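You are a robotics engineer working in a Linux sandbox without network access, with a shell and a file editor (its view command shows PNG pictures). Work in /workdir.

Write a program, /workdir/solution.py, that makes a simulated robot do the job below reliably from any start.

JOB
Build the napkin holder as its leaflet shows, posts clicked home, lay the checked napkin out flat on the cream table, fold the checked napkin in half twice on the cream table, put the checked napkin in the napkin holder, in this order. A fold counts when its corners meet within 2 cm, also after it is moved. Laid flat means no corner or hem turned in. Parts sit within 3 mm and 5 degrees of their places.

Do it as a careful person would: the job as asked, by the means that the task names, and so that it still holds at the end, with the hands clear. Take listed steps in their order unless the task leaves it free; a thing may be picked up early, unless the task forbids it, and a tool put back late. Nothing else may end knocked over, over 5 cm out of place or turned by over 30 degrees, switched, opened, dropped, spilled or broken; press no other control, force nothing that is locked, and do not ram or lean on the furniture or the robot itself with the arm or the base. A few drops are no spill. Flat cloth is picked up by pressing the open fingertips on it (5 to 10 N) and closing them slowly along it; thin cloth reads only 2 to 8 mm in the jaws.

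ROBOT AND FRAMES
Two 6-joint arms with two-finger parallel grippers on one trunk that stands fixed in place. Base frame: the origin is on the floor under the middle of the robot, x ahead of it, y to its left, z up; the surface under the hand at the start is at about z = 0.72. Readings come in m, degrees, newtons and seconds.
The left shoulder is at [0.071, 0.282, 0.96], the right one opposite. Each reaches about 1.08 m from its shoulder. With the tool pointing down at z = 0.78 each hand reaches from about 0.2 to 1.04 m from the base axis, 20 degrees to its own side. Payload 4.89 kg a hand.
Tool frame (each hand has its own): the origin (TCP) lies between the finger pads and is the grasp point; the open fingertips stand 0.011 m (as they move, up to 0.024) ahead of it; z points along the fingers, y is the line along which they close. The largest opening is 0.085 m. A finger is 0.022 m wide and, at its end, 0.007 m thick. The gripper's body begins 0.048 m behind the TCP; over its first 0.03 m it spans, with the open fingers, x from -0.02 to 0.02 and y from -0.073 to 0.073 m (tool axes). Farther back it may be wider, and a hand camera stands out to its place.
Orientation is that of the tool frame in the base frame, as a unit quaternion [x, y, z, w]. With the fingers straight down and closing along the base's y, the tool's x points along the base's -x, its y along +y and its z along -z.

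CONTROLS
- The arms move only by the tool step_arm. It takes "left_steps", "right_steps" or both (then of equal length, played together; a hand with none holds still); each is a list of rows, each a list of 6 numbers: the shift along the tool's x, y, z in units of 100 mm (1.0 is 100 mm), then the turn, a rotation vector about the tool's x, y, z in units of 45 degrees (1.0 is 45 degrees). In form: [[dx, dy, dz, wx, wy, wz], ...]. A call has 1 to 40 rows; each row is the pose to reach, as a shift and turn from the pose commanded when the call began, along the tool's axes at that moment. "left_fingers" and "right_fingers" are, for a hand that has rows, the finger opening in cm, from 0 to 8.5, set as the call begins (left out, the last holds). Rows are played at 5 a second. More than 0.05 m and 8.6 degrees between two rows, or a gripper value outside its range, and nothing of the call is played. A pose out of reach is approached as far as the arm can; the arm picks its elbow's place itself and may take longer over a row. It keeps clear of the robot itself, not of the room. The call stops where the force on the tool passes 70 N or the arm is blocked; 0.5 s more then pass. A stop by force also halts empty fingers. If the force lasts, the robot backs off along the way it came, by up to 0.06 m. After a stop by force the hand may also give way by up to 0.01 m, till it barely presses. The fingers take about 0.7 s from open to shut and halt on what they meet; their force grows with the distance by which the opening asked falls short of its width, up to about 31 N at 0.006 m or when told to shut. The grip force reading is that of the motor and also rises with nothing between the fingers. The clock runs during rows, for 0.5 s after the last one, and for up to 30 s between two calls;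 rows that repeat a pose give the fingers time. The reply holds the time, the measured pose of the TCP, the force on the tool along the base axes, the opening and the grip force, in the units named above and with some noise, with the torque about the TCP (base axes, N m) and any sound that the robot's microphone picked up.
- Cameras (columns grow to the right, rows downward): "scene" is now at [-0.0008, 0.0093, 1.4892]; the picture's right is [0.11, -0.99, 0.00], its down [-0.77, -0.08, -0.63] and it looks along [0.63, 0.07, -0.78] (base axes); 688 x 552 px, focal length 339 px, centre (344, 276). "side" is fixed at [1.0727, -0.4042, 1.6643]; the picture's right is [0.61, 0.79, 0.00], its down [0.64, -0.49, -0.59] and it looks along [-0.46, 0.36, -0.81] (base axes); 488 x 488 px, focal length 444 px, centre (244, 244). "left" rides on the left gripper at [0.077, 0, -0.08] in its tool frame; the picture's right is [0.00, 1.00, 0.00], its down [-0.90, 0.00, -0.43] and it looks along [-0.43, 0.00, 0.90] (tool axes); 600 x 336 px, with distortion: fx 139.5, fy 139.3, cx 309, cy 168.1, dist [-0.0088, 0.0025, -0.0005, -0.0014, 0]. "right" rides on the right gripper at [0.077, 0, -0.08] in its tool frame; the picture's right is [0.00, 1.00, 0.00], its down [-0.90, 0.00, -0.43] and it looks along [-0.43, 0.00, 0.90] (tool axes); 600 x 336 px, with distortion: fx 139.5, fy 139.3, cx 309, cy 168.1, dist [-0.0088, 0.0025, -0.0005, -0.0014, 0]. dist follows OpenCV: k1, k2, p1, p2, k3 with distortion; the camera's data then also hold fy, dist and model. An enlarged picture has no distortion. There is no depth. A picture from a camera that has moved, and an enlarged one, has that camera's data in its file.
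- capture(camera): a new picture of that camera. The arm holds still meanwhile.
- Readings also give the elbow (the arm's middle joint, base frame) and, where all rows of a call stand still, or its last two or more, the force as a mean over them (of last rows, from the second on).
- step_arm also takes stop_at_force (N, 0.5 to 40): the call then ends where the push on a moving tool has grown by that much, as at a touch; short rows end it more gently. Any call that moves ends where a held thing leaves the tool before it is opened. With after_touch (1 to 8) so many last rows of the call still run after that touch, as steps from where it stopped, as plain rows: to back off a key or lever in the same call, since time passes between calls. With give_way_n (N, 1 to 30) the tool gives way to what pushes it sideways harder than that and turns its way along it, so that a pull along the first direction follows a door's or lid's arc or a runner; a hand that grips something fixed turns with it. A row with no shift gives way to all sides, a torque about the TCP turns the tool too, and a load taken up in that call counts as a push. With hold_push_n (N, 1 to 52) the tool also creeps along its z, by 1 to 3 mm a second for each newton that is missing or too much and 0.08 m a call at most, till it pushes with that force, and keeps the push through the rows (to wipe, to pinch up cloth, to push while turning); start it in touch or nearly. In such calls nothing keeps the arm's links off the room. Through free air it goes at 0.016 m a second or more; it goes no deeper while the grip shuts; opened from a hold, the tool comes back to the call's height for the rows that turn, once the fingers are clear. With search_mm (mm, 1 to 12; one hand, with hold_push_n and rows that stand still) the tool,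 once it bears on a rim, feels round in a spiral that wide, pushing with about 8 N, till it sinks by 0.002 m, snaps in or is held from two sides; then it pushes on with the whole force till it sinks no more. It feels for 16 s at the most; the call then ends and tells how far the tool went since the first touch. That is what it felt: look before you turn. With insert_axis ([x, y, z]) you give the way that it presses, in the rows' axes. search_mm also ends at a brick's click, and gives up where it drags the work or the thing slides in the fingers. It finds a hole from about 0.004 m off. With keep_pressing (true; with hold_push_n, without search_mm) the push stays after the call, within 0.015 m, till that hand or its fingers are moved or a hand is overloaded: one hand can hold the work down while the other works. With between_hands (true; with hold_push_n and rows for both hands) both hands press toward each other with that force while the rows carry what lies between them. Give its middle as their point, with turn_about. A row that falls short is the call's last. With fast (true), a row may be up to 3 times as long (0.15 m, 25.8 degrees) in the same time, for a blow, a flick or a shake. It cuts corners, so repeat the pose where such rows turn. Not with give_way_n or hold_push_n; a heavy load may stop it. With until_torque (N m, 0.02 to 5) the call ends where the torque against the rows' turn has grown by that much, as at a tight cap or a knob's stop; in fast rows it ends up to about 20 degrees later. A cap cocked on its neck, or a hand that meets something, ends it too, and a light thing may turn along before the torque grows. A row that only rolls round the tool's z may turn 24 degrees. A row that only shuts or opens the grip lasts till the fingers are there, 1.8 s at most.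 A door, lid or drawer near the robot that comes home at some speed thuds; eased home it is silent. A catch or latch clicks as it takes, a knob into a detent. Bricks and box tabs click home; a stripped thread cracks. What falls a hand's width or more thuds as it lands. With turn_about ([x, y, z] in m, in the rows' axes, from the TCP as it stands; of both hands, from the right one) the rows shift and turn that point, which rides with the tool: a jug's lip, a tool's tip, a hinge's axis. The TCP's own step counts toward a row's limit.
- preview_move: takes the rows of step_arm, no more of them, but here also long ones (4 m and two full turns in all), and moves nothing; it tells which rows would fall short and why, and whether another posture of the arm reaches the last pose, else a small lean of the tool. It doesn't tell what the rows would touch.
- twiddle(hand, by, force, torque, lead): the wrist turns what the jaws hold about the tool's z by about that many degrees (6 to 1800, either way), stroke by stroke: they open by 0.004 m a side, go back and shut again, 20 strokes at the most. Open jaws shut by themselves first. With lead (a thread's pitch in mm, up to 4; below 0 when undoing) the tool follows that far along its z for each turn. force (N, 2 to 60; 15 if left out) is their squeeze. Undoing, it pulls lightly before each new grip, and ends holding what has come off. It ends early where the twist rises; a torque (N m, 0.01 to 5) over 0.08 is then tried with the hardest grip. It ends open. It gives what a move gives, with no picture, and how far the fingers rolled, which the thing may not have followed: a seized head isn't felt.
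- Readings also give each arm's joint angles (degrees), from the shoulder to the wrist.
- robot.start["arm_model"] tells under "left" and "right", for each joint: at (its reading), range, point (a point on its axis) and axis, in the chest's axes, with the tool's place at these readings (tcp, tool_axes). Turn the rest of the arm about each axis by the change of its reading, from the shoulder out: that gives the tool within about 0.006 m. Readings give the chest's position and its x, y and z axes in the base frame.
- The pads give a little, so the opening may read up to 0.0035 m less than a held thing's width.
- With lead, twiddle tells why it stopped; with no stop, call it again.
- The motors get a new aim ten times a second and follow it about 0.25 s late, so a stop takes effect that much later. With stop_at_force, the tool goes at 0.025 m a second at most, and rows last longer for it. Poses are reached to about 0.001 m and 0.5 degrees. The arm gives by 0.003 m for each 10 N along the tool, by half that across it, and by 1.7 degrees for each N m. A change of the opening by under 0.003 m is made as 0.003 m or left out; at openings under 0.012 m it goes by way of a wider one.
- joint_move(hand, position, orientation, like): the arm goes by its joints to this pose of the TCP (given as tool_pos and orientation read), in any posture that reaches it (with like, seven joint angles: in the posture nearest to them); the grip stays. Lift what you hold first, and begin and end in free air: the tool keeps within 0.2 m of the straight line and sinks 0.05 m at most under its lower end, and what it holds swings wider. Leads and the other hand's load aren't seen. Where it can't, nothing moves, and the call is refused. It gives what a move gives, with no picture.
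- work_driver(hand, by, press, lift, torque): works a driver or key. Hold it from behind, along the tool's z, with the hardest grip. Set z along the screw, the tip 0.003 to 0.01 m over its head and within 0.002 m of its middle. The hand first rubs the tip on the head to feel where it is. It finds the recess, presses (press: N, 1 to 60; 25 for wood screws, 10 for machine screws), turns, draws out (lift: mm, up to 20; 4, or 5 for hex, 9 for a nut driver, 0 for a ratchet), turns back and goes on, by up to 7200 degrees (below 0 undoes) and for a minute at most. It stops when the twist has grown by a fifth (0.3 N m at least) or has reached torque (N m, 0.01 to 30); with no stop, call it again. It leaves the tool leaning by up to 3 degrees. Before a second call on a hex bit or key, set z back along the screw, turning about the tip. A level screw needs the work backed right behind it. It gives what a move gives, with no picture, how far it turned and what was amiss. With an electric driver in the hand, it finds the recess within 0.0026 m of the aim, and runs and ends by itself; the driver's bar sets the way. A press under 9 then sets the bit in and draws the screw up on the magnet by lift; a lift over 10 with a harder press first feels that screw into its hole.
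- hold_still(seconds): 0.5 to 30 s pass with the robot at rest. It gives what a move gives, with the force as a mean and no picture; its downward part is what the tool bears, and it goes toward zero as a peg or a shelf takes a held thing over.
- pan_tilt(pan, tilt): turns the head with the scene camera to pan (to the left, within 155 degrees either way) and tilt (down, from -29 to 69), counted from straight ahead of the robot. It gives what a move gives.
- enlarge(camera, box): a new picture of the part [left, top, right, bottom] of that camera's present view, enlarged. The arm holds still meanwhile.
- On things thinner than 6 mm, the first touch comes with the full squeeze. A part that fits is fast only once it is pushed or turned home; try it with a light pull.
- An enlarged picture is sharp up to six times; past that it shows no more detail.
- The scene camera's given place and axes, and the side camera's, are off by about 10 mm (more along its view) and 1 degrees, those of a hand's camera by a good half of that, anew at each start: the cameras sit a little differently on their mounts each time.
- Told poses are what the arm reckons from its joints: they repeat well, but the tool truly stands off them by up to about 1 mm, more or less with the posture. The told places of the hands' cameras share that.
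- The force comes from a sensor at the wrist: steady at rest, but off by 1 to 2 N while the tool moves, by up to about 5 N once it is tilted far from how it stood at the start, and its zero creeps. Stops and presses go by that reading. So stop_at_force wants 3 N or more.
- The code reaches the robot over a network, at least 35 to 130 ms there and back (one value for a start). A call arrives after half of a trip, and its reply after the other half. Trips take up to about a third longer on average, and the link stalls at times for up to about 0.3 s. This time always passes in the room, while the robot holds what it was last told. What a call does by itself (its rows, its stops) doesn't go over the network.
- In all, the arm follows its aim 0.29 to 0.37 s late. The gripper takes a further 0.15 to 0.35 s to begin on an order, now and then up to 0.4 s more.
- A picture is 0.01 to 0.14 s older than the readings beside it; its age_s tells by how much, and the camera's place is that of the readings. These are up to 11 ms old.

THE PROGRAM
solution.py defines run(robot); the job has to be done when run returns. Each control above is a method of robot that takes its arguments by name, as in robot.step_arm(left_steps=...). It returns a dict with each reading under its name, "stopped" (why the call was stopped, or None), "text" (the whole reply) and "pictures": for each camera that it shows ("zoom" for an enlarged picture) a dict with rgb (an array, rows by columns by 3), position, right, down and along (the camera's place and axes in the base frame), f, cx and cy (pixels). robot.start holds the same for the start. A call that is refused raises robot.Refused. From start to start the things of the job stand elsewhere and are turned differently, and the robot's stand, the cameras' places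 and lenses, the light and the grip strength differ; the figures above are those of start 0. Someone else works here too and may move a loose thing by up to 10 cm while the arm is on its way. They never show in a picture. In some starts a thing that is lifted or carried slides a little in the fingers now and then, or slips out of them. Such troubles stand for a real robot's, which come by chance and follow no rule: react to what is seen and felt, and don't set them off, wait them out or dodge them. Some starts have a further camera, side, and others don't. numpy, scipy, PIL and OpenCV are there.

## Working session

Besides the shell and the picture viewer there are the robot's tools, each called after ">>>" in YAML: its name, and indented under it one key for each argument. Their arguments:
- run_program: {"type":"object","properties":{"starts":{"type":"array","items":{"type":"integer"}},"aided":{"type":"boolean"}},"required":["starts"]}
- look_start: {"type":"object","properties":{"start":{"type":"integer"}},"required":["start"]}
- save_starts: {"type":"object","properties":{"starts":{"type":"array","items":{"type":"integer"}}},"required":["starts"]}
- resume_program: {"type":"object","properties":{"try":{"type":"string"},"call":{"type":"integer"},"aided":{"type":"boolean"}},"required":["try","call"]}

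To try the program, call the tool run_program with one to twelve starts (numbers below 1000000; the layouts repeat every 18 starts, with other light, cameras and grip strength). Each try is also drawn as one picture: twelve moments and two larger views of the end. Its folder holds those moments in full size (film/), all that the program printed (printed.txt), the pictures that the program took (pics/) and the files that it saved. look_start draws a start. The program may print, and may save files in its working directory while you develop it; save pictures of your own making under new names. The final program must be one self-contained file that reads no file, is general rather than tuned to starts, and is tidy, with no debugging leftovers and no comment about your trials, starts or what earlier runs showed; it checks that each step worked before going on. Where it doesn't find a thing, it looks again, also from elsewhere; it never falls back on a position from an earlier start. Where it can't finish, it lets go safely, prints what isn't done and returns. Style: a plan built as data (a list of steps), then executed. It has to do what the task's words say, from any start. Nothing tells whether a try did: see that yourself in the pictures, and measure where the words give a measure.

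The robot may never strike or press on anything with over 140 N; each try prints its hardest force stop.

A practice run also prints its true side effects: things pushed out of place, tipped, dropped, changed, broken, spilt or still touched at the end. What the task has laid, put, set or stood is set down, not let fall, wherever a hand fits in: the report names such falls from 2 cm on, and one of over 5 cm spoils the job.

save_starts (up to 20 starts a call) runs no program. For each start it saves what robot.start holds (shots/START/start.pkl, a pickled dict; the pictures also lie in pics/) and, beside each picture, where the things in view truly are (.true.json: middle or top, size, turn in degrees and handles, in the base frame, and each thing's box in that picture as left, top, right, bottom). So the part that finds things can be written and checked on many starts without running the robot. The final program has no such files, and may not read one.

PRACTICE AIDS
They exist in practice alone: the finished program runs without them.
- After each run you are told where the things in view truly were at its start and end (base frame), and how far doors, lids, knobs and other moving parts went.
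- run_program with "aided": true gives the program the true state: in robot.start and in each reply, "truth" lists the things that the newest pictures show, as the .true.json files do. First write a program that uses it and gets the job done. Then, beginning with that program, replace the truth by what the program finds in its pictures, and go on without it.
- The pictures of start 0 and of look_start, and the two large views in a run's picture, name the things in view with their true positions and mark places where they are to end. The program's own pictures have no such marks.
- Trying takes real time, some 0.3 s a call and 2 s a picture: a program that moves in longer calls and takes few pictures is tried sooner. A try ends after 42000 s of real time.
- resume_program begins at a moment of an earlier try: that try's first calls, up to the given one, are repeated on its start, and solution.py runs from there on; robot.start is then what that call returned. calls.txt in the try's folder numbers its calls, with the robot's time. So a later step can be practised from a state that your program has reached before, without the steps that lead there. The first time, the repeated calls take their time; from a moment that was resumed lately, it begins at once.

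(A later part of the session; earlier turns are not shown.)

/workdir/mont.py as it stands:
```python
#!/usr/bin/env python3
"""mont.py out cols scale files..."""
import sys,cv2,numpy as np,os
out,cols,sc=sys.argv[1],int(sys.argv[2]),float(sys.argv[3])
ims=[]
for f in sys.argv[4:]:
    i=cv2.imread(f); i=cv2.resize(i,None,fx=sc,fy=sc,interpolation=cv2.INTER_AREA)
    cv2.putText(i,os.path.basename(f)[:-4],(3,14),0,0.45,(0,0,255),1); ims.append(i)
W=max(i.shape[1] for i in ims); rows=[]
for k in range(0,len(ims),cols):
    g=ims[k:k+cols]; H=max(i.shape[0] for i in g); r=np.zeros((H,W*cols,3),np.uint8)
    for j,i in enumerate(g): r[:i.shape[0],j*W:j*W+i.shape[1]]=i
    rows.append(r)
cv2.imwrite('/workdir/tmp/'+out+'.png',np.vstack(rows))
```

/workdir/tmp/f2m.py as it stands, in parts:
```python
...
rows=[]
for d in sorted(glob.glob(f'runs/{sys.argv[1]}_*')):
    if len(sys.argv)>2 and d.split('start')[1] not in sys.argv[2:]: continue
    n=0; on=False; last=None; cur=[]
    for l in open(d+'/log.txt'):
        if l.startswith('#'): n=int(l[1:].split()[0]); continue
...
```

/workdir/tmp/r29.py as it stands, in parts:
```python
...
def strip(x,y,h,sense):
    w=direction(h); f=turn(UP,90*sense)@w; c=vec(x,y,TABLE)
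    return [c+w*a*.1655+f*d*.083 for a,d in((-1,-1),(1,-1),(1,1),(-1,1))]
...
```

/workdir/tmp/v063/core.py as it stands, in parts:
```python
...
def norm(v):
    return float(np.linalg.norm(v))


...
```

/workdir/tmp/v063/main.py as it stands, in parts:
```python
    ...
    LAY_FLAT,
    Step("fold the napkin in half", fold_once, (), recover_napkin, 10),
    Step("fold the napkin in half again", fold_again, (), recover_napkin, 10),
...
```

```bash
cd /workdir && S=200 python3 tmp/f2m.py 063 96 97 98 99; cp tmp/out.png tmp/out1.png; cat st.py | head -60; cat src/outline.py
```

```text
"recorded state -> bench"
import sys; sys.path.insert(0,'/workdir')
import ds,types,time,pickle,cv2,glob
from ds import *
G=load('core','eye','fit','find','outline','bench','build','hands','room','flat','fold'); G['variant']=lambda n,o:o[0]; G['note']=lambda *a:None; ds.g.update(G); globals().update(G)
S0=pickle.load(open('/workdir/shots/0/start.pkl','rb'))
def bench_of(s):
    if isinstance(s,str): s=pickle.load(open(s,'rb'))
    b=Bench(types.SimpleNamespace(start=S0))
    b.table,b.holder,b.spot,b.trail=s['table'],s['holder'],s['spot'],s['trail']; b.back,b.back_end=s['back']; b.fitted={k:(POST if k[0]=='post' else SLAT) for k in SEATS}
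    b.hems=s.get('more',{}).get('hems',[])
    return b
def layouts():
    "one bench per layout"
    out={s%18:bench_of(sorted(glob.glob(f'/workdir/runs/062_start{s}/d*_state.pk'))[0]) for s in range(84,96)}
    for f in sorted(glob.glob('/workdir/runs/0[6-9]*_start*/'),reverse=True):
        k=int(f.split('start')[1].split('/')[0].split('_')[0])%18; p=sorted(glob.glob(f+'d*_state.pk'))
        if k not in out and p:
            try: out[k]=bench_of(p[0])
            except Exception: pass
    return dict(sorted(out.items()))
def synth(c,yaw,a=.331,b=.331):
    plan=Plan(c,.45,.002,TABLE+.003); L=(plan.grid()-c)@turn(UP,yaw); m=(abs(L[...,0])<a/2+.002)&(abs(L[...,1])<b/2+.002)
    return Outline(plan,m,m&((abs(wrap(L[...,0],.083))<.003)|(abs(wrap(L[...,1],.083))<.003))&(np.abs(L[...,:2]).max(-1)<.162)&(np.abs(L[...,:2]).min(-1)<.12))


# ---------------------------------------------------------------- the napkin's outline

SIDE, CHECK, BLUR = 0.331, 0.083, 0.0035
Tip = collections.namedtuple("Tip", "place out angle")


class Outline:
    """The napkin as it lies, seen from above: `mask` and `stripes` are maps on the plan."""

    def __init__(self, plan, mask, stripes):
        contours, _ = cv2.findContours(mask.astype(np.uint8), cv2.RETR_EXTERNAL, cv2.CHAIN_APPROX_NONE)
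        rim = ndimage.gaussian_filter1d(plan.places(max(contours, key=len)[:, 0, ::-1]), 1.0, axis=0, mode="wrap")
        along = np.cumsum(np.linalg.norm(rim - np.roll(rim, 1, 0), axis=1))
        self.rim = np.column_stack([np.interp(np.arange(along[0], along[-1], 0.002), along, v) for v in rim.T])
        self.plan, self.mask, self.stripes = plan, mask, stripes & mask
        self.middle = plan.places(np.argwhere(mask).mean(0))
        self.share = mask.sum() * plan.cell ** 2 / SIDE ** 2
        self.depths = (ndimage.distance_transform_edt(mask) - ndimage.distance_transform_edt(~mask)) * plan.cell

    def depth(self, points):
        """How far the points lie inside the outline."""
        return ndimage.map_coordinates(self.depths, self.plan.cells(np.atleast_2d(points)).T, order=1, mode="nearest")

    def edge(self, point, way):
        """Where the cloth ends on the way from the point."""
        ray = point + np.outer(np.arange(0, SIDE, 0.001), unit(way))
        return ray[np.argmax(self.depth(ray) < 0)] - unit(way) * BLUR

    def tip(self, way):
        """The outline's farthest point that way, the way in which it points and its angle."""
        place, cloth = self.rim[np.argmax(self.rim @ way)], self.plan.places(np.argwhere(self.mask))
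        near = cloth[np.linalg.norm(cloth - place, axis=1) < 0.06]
        out = unit(place - near.mean(0))
        return Tip(place - out * BLUR, out, len(near) * self.plan.cell ** 2 / (np.pi * 0.06 ** 2) * 360)

    def top_corner(self, tip):
        """The top layer's corner: that tip, unless two stripes that cross one check from it show it to lie farther in."""
        places = Plan(tip.place, 0.07, 0.002, tip.place[2]).grid().reshape(-1, 3)
        places = places[(np.linalg.norm(places - tip.place, axis=1) < 0.07) & (self.depth(places) > -0.018)]
        stripes, run, fits = ndimage.gaussian_filter(self.stripes.astype(float), 1.5), np.arange(0.012, 0.145, 0.004), []
        for angle, skew in itertools.product(range(-27, 28, 3), (-4, -2, 0, 2, 4)):
            a, b = (direction(heading(-tip.out) + angle + side * (45 + skew)) for side in (1, -1))
            lines = places[:, None, None] + np.array([CHECK * a + np.outer(run, b), CHECK * b + np.outer(run, a)])
            found = ndimage.map_coordinates(stripes, np.moveaxis(self.plan.cells(lines), -1, 0), order=1).mean(2)
            scores = np.sqrt(found.prod(1)) - 2.5 * np.linalg.norm(places - tip.place, axis=1)
            fits.append((scores.max(), Tip(places[scores.argmax()] + unit(a + b) * BLUR, -unit(a + b), 90 + 2 * skew)))
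        score, corner = max(fits, key=lambda fit: fit[0])
        return corner if score > 0.3 and norm(corner.place - tip.place) > 0.02 and self.depth(corner.place)[0] > 0.01 else tip

    def band(self, angle):
        """The middle of the napkin along that heading if its hems ran across it, and how well the stripes agree."""
        normal = direction(angle)
        rim = (self.rim - self.middle) @ normal
        stripes = (self.plan.places(np.argwhere(self.stripes)) - self.middle) @ normal
        spare = (SIDE - np.ptp(rim)) / 2
        middles = (rim.max() + rim.min()) / 2 + np.linspace(-1, 1, 41) * max(spare, 0)

        def near(values, line):
            return np.exp(-((values - middles[:, None] - line) / 0.005) ** 2).sum(1)

        scores = sum(near(stripes, k * CHECK) for k in (-1, 0, 1)) + sum(near(rim, k * SIDE / 2) for k in (-1, 1))
        return scores.max() * ramp(spare, -0.02, -0.003), angle, middles[scores.argmax()]

    def corners(self):
        """Where the four corners would be, in turn, if nothing were turned in."""
        first = max(self.band(angle) for angle in np.arange(0, 180, 1.5))
        first = max(self.band(first[1] + angle) for angle in np.arange(-1, 1.1, 0.5))
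        second = max(self.band(first[1] + 90 + angle) for angle in np.arange(-8, 8.1, 0.5))
        normals = np.array([direction(first[1]), direction(second[1]), UP])
        return np.array([self.middle + np.linalg.solve(normals, (first[2] + a * SIDE / 2, second[2] + b * SIDE / 2, 0))
                         for a, b in ((1, 1), (-1, 1), (-1, -1), (1, -1))])

    def gaps(self):
        """Points along the hems' proper places, corners first, as (distance from the cloth, point, way out)."""
        centre, found = self.corners.mean(0), []
        for share, (corner, following) in itertools.product(np.arange(8) / 8, zip(self.corners, np.roll(self.corners, -1, 0))):
            point = corner + share * (following - corner)
            out = unit((corner + following) / 2 - centre) if share else unit(corner - centre)
            nearest = self.rim[np.linalg.norm(self.rim - point, axis=1).argmin()]
            found.append((-self.depth(point)[0], point, unit(out * 0.008 + point - nearest)))
        return found

    @property
    def flat(self):
        return self.share > 0.975 and max(gap for gap, _, _ in self.gaps()) < 0.01

    def box(self):
        """The middle of the smallest rectangle around the outline and its two sides as vectors, the longer first."""
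        corners = self.plan.places(cv2.boxPoints(cv2.minAreaRect(self.plan.cells(self.rim).astype(np.float32))))
        return corners.mean(0), *sorted((corners[1] - corners[0], corners[2] - corners[1]), key=norm, reverse=True)

    def measures(self, length, width, over):
        """Is it a rectangle of that size, larger by `over` at most?"""
        _, long, short = self.box()
        return (all(-0.025 < excess < over for excess in (norm(long) - length, norm(short) - width))
                and self.share * SIDE ** 2 > 0.85 * norm(long) * norm(short))


def blueness(view, points):
    """How much bluer than the table the points look; NaN where they are out of the picture or behind the fingers."""
    red, _, blue = untinted(view)
    rays = (points - view.place) @ view.fingers[0][1][:3, :3]
    return np.where(-rays[..., 0] < 0.65 * rays[..., 2], view.sample(view.project(points), blue - red), np.nan)


def trace(view, middle, allowed):
    """The outline of the napkin about the middle and at its height, or None, and whether all of it shows. `allowed` tells
    at which points it may lie."""
    plan = Plan(middle, 0.45, 0.002, middle[2] + 0.003)
    places = plan.grid()
    blue, red = blueness(view, places), np.nan_to_num(plan.draw(view, view.logs[..., 0]))
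    shown, pale = np.isfinite(blue), red > np.percentile(view.logs[..., 0], 90) - 0.65
    # The stripes are hardly bluer than the plate, but far paler.
    blue = np.where(shown & allowed(places) & (pale | (blue > 0.42)), blue, 0)
    core = ndimage.binary_opening(blue > 0.42, iterations=2)
    labels, count = ndimage.label(ndimage.binary_dilation(core, iterations=5))
    if not count:
        return None, False
    near = labels == 1 + ndimage.sum(core, labels, range(1, count + 1)).argmax()
    mask = ndimage.binary_fill_holes(ndimage.binary_closing(near & (blue > 0.15), iterations=2))
    mask = ndimage.binary_opening(mask)
    if mask.sum() * plan.cell ** 2 < 0.004:
        return None, False
    stripes = cv2.morphologyEx(red, cv2.MORPH_TOPHAT, np.ones((7, 7))) > 0.25
    return Outline(plan, mask, stripes), bool(ndimage.binary_erosion(shown, iterations=3)[mask].all())
```

View /workdir/tmp/out1.png

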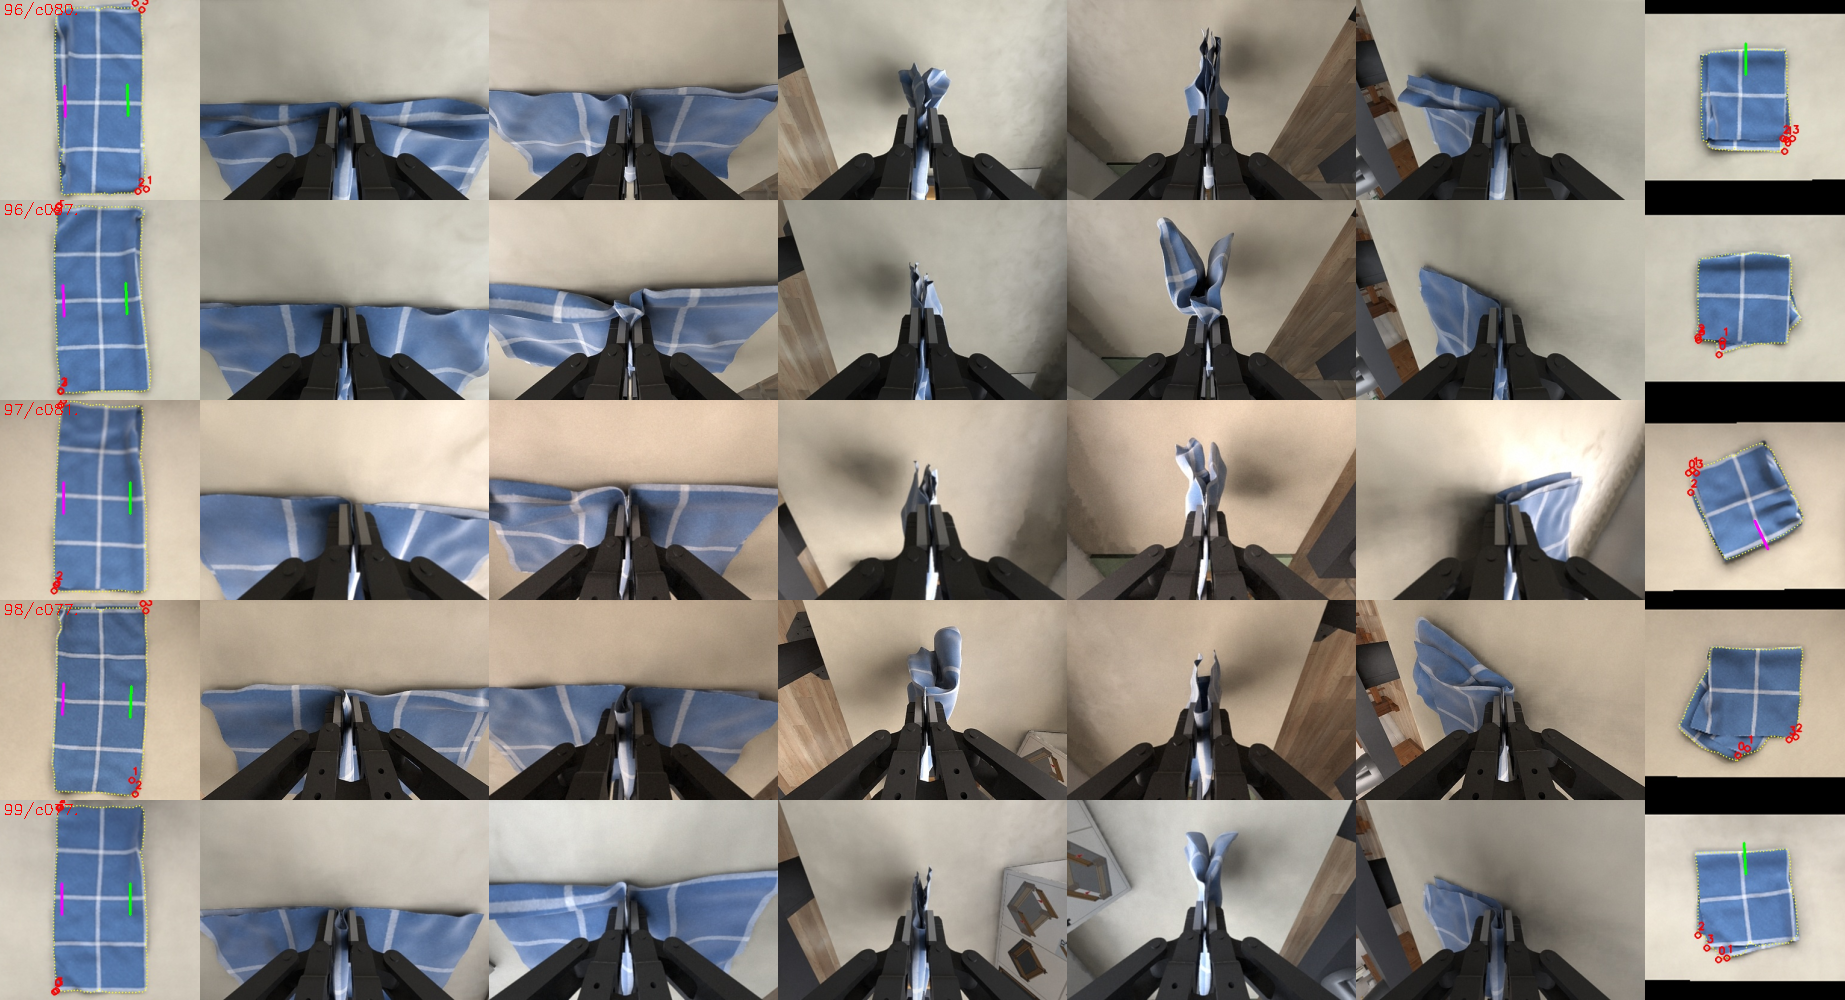

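```bash
cd /workdir && ./mont.py out 7 0.5 $(ls runs/063_start104/c*.jpg | sed -n '5,39p'); cp tmp/out.png tmp/out1.png;  ./mont.py out 7 0.5 $(ls runs/063_start106/c*.jpg | sed -n '6,33p')
```

```text
(no output)
```

View /workdir/tmp/out1.png

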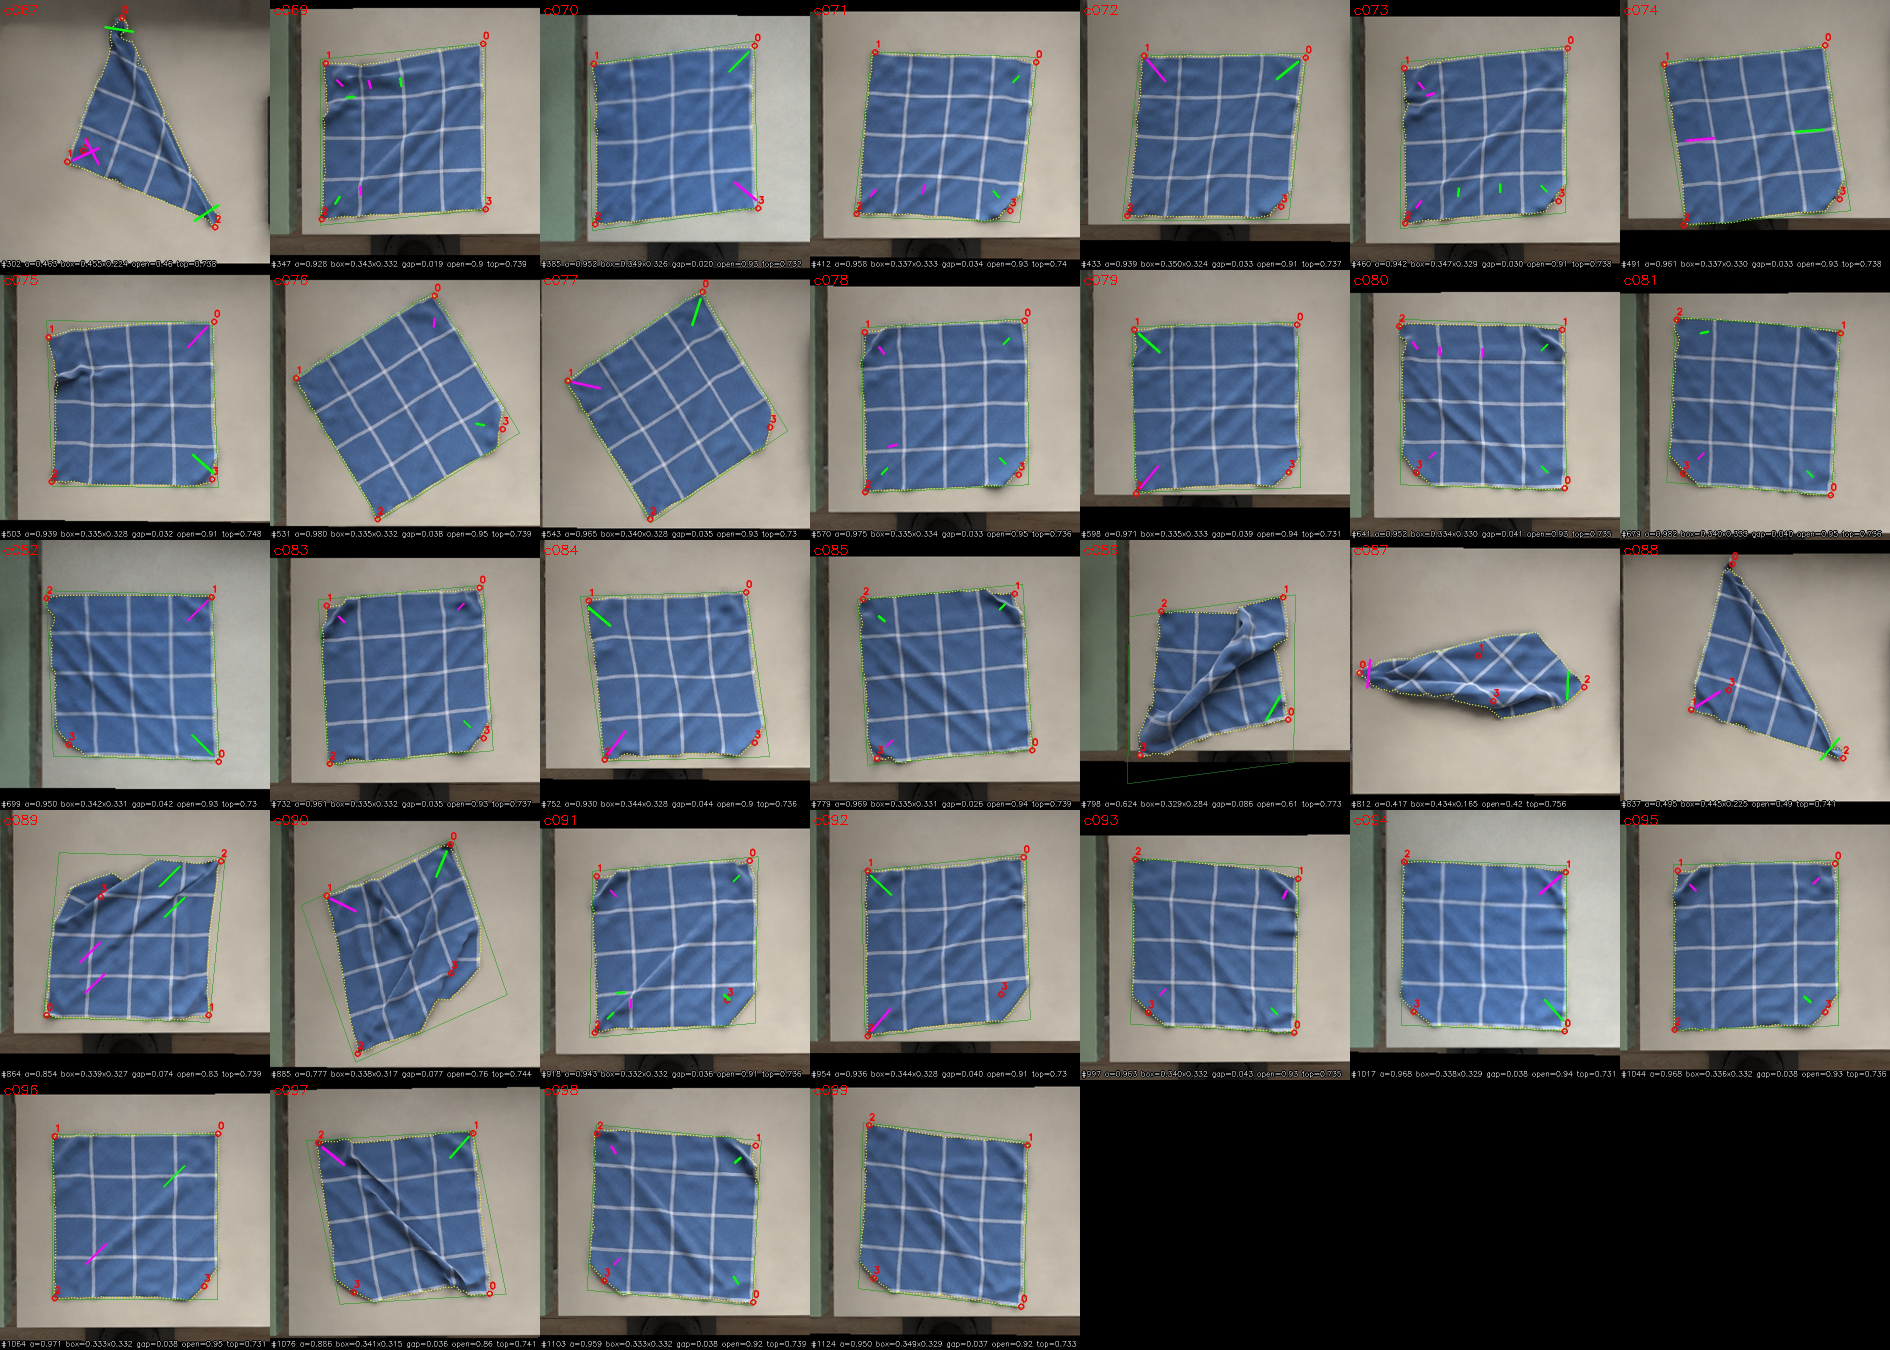

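View /workdir/tmp/out.png

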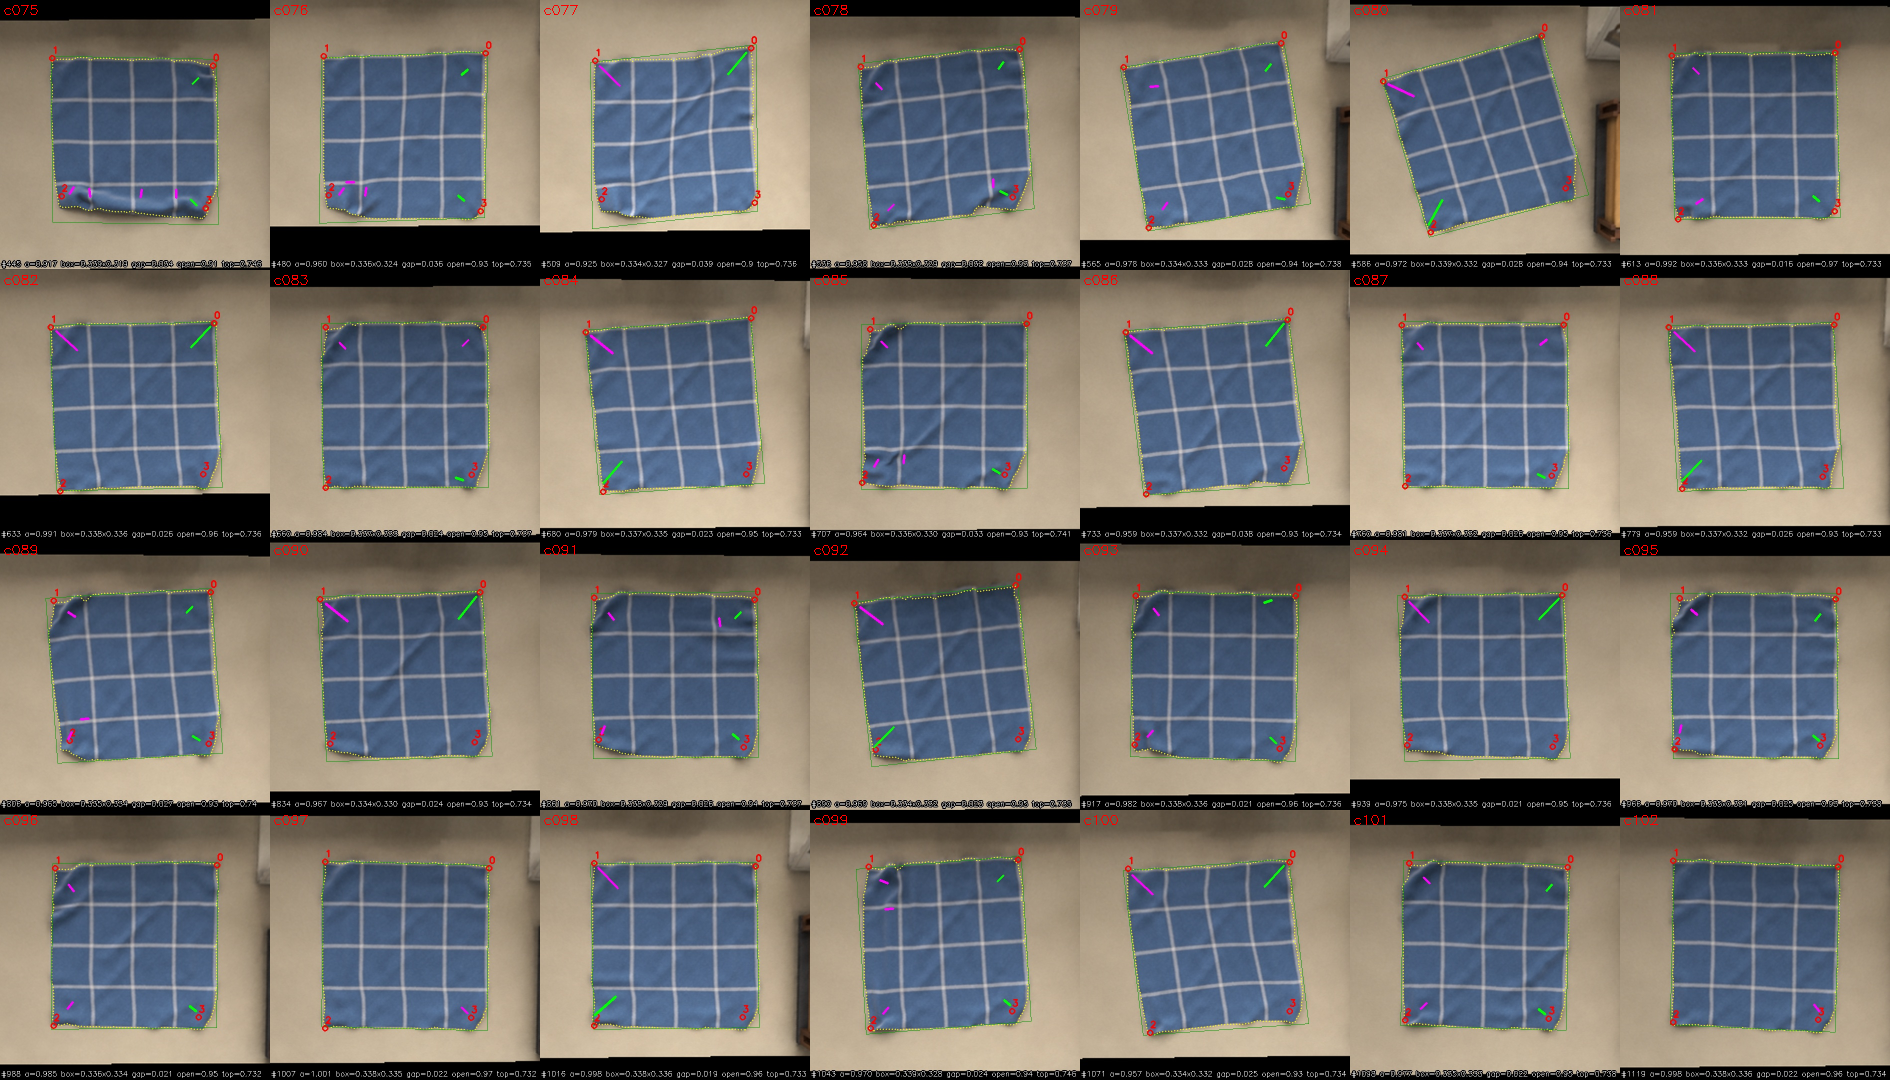

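```bash
cd /workdir && cat > tmp/fc.py <<'E'
"corner places in the frame of the held line, for folds: fc.py RUN [again]"
import sys,re,glob,numpy as np
np.set_printoptions(suppress=True,linewidth=200)
for d in sorted(glob.glob(f'runs/{sys.argv[1]}_*')):
    P={}; on=False; seen=set()
    for l in open(d+'/log.txt'):
        if l.startswith('#'):
            for h,p in re.findall(r'\| ([lr]) (\[[^]]*\])',l): P[h]=np.array(eval(p))*1000-(0,0,720)
            continue
        l=l[6:].strip()
        if l.startswith('STEP'):
            on='fold the' in l and (('again' in l)==(len(sys.argv)>2)); seen=set()
            if on: print(d[5:],l[-5:])
        if not on: continue
        if l.startswith(('pinch','variant','even')): print('    ',l)
        m=re.match(r'(shut|hang|down) o \S+ (\[\[.*?\]\])',l)
        if m and m[1] not in seen:
            seen.add(m[1]); c=np.array(eval(m[2]),float); mid=(P['l']+P['r'])/2; u=P['l']-P['r']; u[2]=0; u/=np.linalg.norm(u); w=np.array([u[1],-u[0],0])
            print('    ',m[1],' | '.join(f"{(p-mid)@w:5.0f} {(p-mid)@u:5.0f} {p[2]:3.0f}" for p in c))
        if l.startswith('cloth'): print('    ',l[l.index('box'):])
E
python3 tmp/fc.py 06[23] again; echo; python3 tmp/fc.py 063
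```

```text
062_start89  4391
     variant firm 14
     pinch [(0.0029, 29.1), (0.0029, 15.8)]
     shut   145   -81   5 |  -138   -81   1 |  -132   -81  18 |   140   -79  16
     hang    18   -71  26 |    18   -77  43 |   -22   -78  49 |    32   -75  43
     down  -161   -70   1 |  -148   -81   1 |  -143   -83  22 |  -143   -84   1
     box=0.180x0.173 open=0.26 top=0.747  d=[16, 22, 21, 22, 31, 6] z=[1, 1, 22, 1]
     variant crease2 True
     box=0.184x0.174 open=0.27 top=0.748  d=[19, 20, 20, 22, 33, 3] z=[1, 1, 20, 1]
062_start92  2409
     variant firm 14
     pinch [(0.0028, 10.9), (0.0055, 6.9)]
     shut  -140   -74   1 |  -140   -78   2 |   137   -71  12 |   137   -65  12
     hang   -11   -63  34 |   -16   -70  39 |    30   -67  41 |    27   -28  14
     down   158   -58   2 |   145   -69   1 |   157   -66   2 |   175   -24  14
     box=0.193x0.173 open=0.27 top=0.752  d=[18, 12, 48, 40, 8, 57] z=[2, 1, 2, 14]
     variant crease2 True
     box=0.192x0.175 open=0.27 top=0.751  d=[17, 8, 57, 39, 18, 55] z=[4, 1, 1, 14]
062_start93  2907
     variant firm 14
     pinch [(0.0027, 29.9), (0.0027, 26.8)]
     shut   145    74   1 |  -138    82   1 |  -138    84   9 |   126    71  23
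     hang    -4    57  27 |    -0    85  40 |   -19    95  46 |    24    67  52
     down  -158    58   1 |  -152    90   1 |  -150    95   6 |  -118    70   1
     box=0.185x0.183 open=0.27 top=0.738  d=[33, 6, 42, 42, 37, 40] z=[1, 1, 6, 1]
     variant crease2 True
     box=0.187x0.182 open=0.28 top=0.736  d=[33, 8, 44, 45, 38, 43] z=[1, 1, 6, 1]
063_start100  1848
     pinch [(0.0095, 28.9), (0.0027, 31.3)]
     even [[7.6, 5.8], [-1.4, 4.3]] across [1. 0.]
     shut   137    65   1 |  -121    78   1 |  -127    62   4 |   129    59   4
     hang    28   -12   1 |   -17    24  26 |   -14    60  53 |    15    39  41
     down  -130   -26   1 |  -165     0   1 |  -136    55   1 |  -134    41   1
     box=0.198x0.191 open=0.27 top=0.749  d=[41, 59, 10, 67, 77, 51] z=[1, 1, 1, 1]
063_start101  1445
     pinch [(0.0092, 40.4), (0.0076, 36.6)]
     even [[5.5, 8.3], [8.9, 12.2]] across [1. 0.]
     shut  -146    62   7 |   122    73   1 |   128    71   2 |  -134    69   1
     hang   -39     5   1 |    13   -19   1 |     9    69  54 |     3    58  44
     down  -195    -6   1 |  -172   -33   0 |  -127    72   4 |  -149    68   1
     box=0.219x0.196 open=0.3 top=0.746  d=[35, 114, 23, 87, 104, 103] z=[1, 0, 4, 1]
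063_start101  2839
     pinch [(0.0031, 33.5), (0.0031, 40.1)]
     even [[6.5, 10.1], [4.2, -2.4]] across [ 1.   -0.01]
     shut  -117   -97   2 |   122   -79   3 |   122   -63   1 |  -139   -61  12
     hang    -4   -98  58 |     9   -74  63 |    11   -60  57 |   -14   -34  17
     down  -128  -100   1 |  -110   -84   1 |  -124   -59   2 |  -170   -32  11
     box=0.199x0.192 open=0.28 top=0.747  d=[25, 30, 54, 80, 43, 80] z=[1, 1, 2, 11]
063_start102  2017
     pinch [(0.0096, 29.6), (0.0029, 33.6)]
     even [[5.2, 5.9], [2.1, -3.6]] across [1.   0.01]
     shut  -144    55   3 |   128    65   1 |   127    67   1 |  -131    56   4
     hang   -13    20  23 |    10    38  38 |    14    57  56 |   -13    42  42
     down  -171    20   7 |  -157    22   2 |  -128    55   4 |  -149    45   1
     box=0.197x0.171 open=0.26 top=0.758  d=[14, 45, 26, 32, 56, 23] z=[6, 3, 3, 1]
063_start105  2094
     pinch [(0.0027, 18.8), (0.0032, 43.5)]
     even [[1.8, 10.4], [3.4, 0.3]] across [ 1.   -0.01]
     shut  -118   -98   3 |  -109   -96   1 |   131   -76   7 |   125   -81   5
     hang   -12   -96  53 |    -8   -85  51 |    12   -72  45 |     3   -85  60
     down  -128   -98   5 |  -126   -94   1 |  -137   -76   1 |  -116   -89   1
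     box=0.176x0.175 open=0.26 top=0.744  d=[6, 21, 25, 15, 24, 11] z=[5, 1, 1, 1]
063_start107  1662
     pinch [(0.0092, 28.2), (0.003, 30.9)]
     even [[7.8, 7.3], [7.4, 4.2]] across [ 1.   -0.03]
     shut   138    78   1 |   137    63   1 |  -133    63   1 |  -129    75   8
     hang     4    67  40 |     2    13  17 |    -9    33  25 |   -18    69  54
     down  -146    68   1 |  -176     8   2 |  -170    30   1 |  -140    70   7
     box=0.200x0.189 open=0.29 top=0.745  d=[67, 23, 49, 9, 45, 70] z=[1, 2, 1, 8]
063_start96  2302
     pinch [(0.0091, 32.0), (0.0031, 32.0)]
     even [[8.0, 7.6], [-0.4, 6.0]] across [1.   0.02]
     shut   147   -66   1 |  -117   -87   1 |  -121   -74   1 |   129   -77   5
     hang     4   -79  31 |    -2   -82  53 |    -6   -77  61 |    14   -85  50
     down  -159   -81   3 |  -137   -84   4 |  -136   -78   4 |  -136   -95   1
     box=0.184x0.160 open=0.25 top=0.761  d=[21, 6, 17, 27, 23, 12] z=[3, 4, 4, 1]
063_start96  4230
     pinch [(0.0031, 32.1), (0.0029, 31.3)]
     even [[8.4, 4.2], [None, 2.6]] across [1.   0.04]
     shut   145    63   1 |   133    69   4 |  -122    69   9 |  -124    70   1
     hang    10    40  28 |    12    39  45 |   -18    71  62 |    -3    69  57
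     down  -164    34   4 |  -139    28   0 |  -135    73   7 |  -139    72   1
     box=0.189x0.174 open=0.25 top=0.752  d=[26, 45, 8, 45, 49, 43] z=[3, 0, 7, 1]
063_start97  1683
     pinch [(0.0029, 35.0), (0.0029, 32.9)]
     even [[12.4, 2.2], [0.8, 2.0]] across [1. 0.]
     shut   133    65   1 |   139    59   3 |  -123    67   9 |  -138    67   1
     hang     8    57  40 |    23    49  42 |   -16    66  60 |     6    54  43
     down   153    64   1 |   154    55   3 |   119    76   1 |   147    52   1
     box=0.173x0.167 open=0.26 top=0.753  d=[9, 40, 36, 14, 35, 9] z=[1, 3, 1, 1]
063_start98  1745
     pinch [(0.0067, 3.6), (0.0101, 34.9)]
     even [[7.9, 4.9], [9.7, 6.6]] across [ 1.   -0.04]
     shut   150   -73   4 |  -105   -65   1 |  -128   -73  10 |   136   -79   9
     hang    34    31   1 |    -4     2  25 |   -11   -67  55 |    14   -58  45
     down  -175    32   1 |  -163    15   1 |  -142   -72   1 |  -147   -60   1
     box=0.215x0.208 open=0.3 top=0.756  d=[21, 89, 13, 96, 109, 77] z=[1, 1, 1, 1]
063_start99  1966
     pinch [(0.01, 30.8), (0.0023, 29.3)]
     even [[5.9, 11.3], [3.8, -0.8]] across [1. 0.]
     shut  -139    67   1 |   133    64   1 |   127    70   6 |  -136    62   9
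     hang     0    34  17 |    18    26  19 |    14    74  59 |    -7    56  42
     down  -175    36   1 |  -172    21   5 |  -131    73   1 |  -154    57   6
     box=0.192x0.180 open=0.28 top=0.745  d=[16, 66, 28, 30, 57, 40] z=[1, 5, 1, 5]
063_start99  5438
     pinch [(0.0023, 30.9), (0.0584, 5.6)]
     even [[13.2, 1.8], [-6.1, -1.7]] across [ 1.   -0.01]
     shut   119   -94  14 |  -116   -83   2 |  -123   -83   3 |   125   -80  13
063_start99  5681
     box=0.290x0.172 open=0.42 top=0.752  d=[262, 8, 278, 14, 270, 270] z=[9, 2, 3, 12]

063_start100  1711
     variant bite1 0.08
     pinch [(0.002, 24.4), (0.002, 31.0)]
     even [[1.8, 7.2], [3.3, 3.5]] across [0.03 1.  ]
     shut  -130  -164   4 |  -134   170   3 |   125   170   1 |   121  -164   1
     hang    -4  -167  53 |   -22   159  44 |     0   173  69 |     0  -159  60
     down   140  -167   1 |   148   165   1 |   130   173   3 |   136  -159   4
     box=0.337x0.168 open=0.5 top=0.735  d=[332, 19, 331, 9, 339, 324] z=[1, 1, 5, 4]
063_start101  1308
     variant bite1 0.08
     pinch [(0.0025, 31.1), (0.0028, 24.8)]
     even [[-4.9, 2.9], [-10.9, 2.9]] across [ 0.02 -1.  ]
     shut  -123   179   1 |  -115  -155   5 |   124  -164   1 |   122   173   1
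     hang    -5   179  57 |   -12  -152  53 |     0  -165  58 |    -8   162  57
     down   128   183   7 |   140  -153   1 |   137  -163   1 |   136   172   1
     box=0.342x0.156 open=0.45 top=0.738  d=[334, 11, 335, 13, 345, 324] z=[7, 1, 1, 1]
063_start101  2680
     variant bite1 0.08
     pinch [(0.0028, 25.5), (0.0025, 40.9)]
     even [[-6.9, 3.4], [-6.3, 3.1]] across [ 0.03 -1.  ]
     shut   121  -174   1 |   120   160   3 |  -121   160   6 |  -124  -173   1
     hang    55  -169  73 |    -2   154  46 |    -9   155  57 |     9  -166  62
     down   136  -176   6 |   144   157   3 |   127   157   1 |   123  -174   9
     box=0.343x0.158 open=0.47 top=0.745  d=[331, 16, 331, 15, 330, 332] z=[3, 3, 1, 7]
063_start102  1880
     variant bite1 0.06
     pinch [(0.0023, 25.7), (0.0041, 31.4)]
     even [[0.2, 4.6], [0.5, 11.7]] across [ 0.01 -1.  ]
     shut   141  -172   1 |   139   162   8 |  -136   166   1 |  -138  -168   2
     hang    -2  -171  49 |    12   160  42 |     7   162  44 |    -9  -157  45
     down  -144  -169   1 |  -147   169   1 |  -148   168   1 |  -149  -163   5
     box=0.339x0.160 open=0.46 top=0.748  d=[338, 1, 330, 9, 337, 331] z=[1, 1, 1, 5]
063_start105  1944
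     variant bite1 0.06
     pinch [(0.002, 44.1), (0.002, 33.8)]
     even [[0.5, 6.2], [-0.8, 6.0]] across [ 0.04 -1.  ]
     shut   139  -170   5 |  -132  -171   2 |  -139   163   1 |   137   161   1
     hang     5  -170  41 |    -1  -167  43 |     0   158  42 |    -1   156  39
     down   152  -169   6 |   151  -167   1 |   146   164   7 |   151   160   6
     box=0.340x0.171 open=0.51 top=0.73  d=[5, 331, 6, 329, 333, 327] z=[6, 1, 6, 6]
063_start107  1470
     variant bite1 0.08
     pinch [(0.0019, 26.5), (0.0019, 23.0)]
     even [[9.7, 2.8], [-0.1, 3.2]] across [0.1 1. ]
     shut   125  -178   1 |  -122  -168   4 |  -125   166   1 |   132   158  10
     hang    19  -173  51 |    -9  -168  62 |     5   167  56 |     8   162  46
     down   145  -174   1 |   132  -169   1 |   137   166   1 |   149   164   7
     box=0.339x0.172 open=0.5 top=0.738  d=[13, 334, 14, 336, 339, 332] z=[1, 1, 1, 8]
063_start96  2088
     variant bite1 0.08
     pinch [(0.0024, 20.4), (0.0029, 26.0)]
     even [[1.4, 7.7], [0.4, 8.0]] across [ 0.08 -1.  ]
     shut   138  -165   5 |   133   170   2 |  -123   156   1 |  -120  -172   4
     hang    11  -175  67 |     4   156  40 |     0   161  61 |   -10  -166  54
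     down  -119  -185   1 |  -151   150   1 |  -136   155   1 |  -132  -174   5
     box=0.339x0.159 open=0.47 top=0.74  d=[336, 16, 327, 17, 339, 323] z=[1, 1, 1, 5]
063_start96  4063
     variant bite1 0.06
     pinch [(0.0024, 31.7), (0.0019, 31.8)]
     even [[8.6, -0.6], [5.5, -0.3]] across [0.06 1.  ]
     shut   140   168   3 |  -132   166   2 |  -134  -160   1 |   134  -160  13
     hang    -2   169  52 |    -6   164  51 |   -16  -161  43 |     9  -158  47
     down  -143   174   1 |  -149   166   5 |  -151  -160   9 |  -151  -161   1
     box=0.338x0.167 open=0.48 top=0.742  d=[9, 325, 8, 334, 333, 326] z=[1, 4, 9, 1]
063_start97  1475
     variant bite1 0.08
     pinch [(0.0021, 18.6), (0.0029, 25.8)]
     even [[15.8, 9.9], [3.6, 8.0]] across [0.08 1.  ]
     shut  -136  -160   1 |   122  -179   2 |   134   153   9 |  -139   171   1
     hang    -2  -168  53 |    13  -172  59 |     7   154  45 |    -5   163  39
     down   141  -169   1 |   135  -177   3 |   149   154   9 |   153   165   1
     box=0.344x0.168 open=0.48 top=0.746  d=[10, 331, 14, 334, 323, 342] z=[1, 4, 9, 1]
063_start98  1615
     variant bite1 0.06
     pinch [(0.0021, 35.0), (0.0023, 31.8)]
     even [[-6.9, 11.1], [4.3, -1.3]] across [-0.03 -1.  ]
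     shut   137  -173   1 |   134   156  21 |  -112   173   1 |  -135  -158   7
     hang    -5  -173  45 |    49   136  50 |     0   165  45 |    -1  -157  40
     down  -139  -182   4 |  -132   137   1 |  -141   162   2 |  -144  -169  10
     box=0.338x0.167 open=0.49 top=0.742  d=[319, 26, 331, 15, 343, 306] z=[4, 1, 3, 9]
063_start99  1820
     variant bite1 0.06
     pinch [(0.0081, 22.4), (0.0023, 19.0)]
     even [[7.8, 8.2], [1.5, 4.2]] across [ 0.04 -1.  ]
     shut  -149   163   5 |  -138  -169   2 |   139  -162   2 |   139   168   7
     hang   -18   158  31 |    -3  -169  40 |     1  -169  40 |     1   157  34
     down   158   160   1 |   149  -172   1 |   151  -171   5 |   155   158   9
     box=0.336x0.168 open=0.48 top=0.744  d=[332, 4, 329, 8, 331, 330] z=[1, 1, 4, 8]
063_start99  5258
     variant bite1 0.06
     pinch [(0.002, 17.3), (0.002, 30.8)]
     even [[0.2, 4.6], [1.1, 3.9]] across [-0.03 -1.  ]
     shut  -137  -167   3 |  -133   156   1 |   136   165   1 |   139  -165   1
     hang     0  -164  48 |    -0   156  48 |     2   165  41 |    -1  -160  41
     down  -151  -155  18 |  -143   164   2 |  -141   171   3 |  -138  -163  12
     box=0.336x0.168 open=0.49 top=0.736  d=[317, 8, 331, 16, 325, 323] z=[16, 2, 3, 12]
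```

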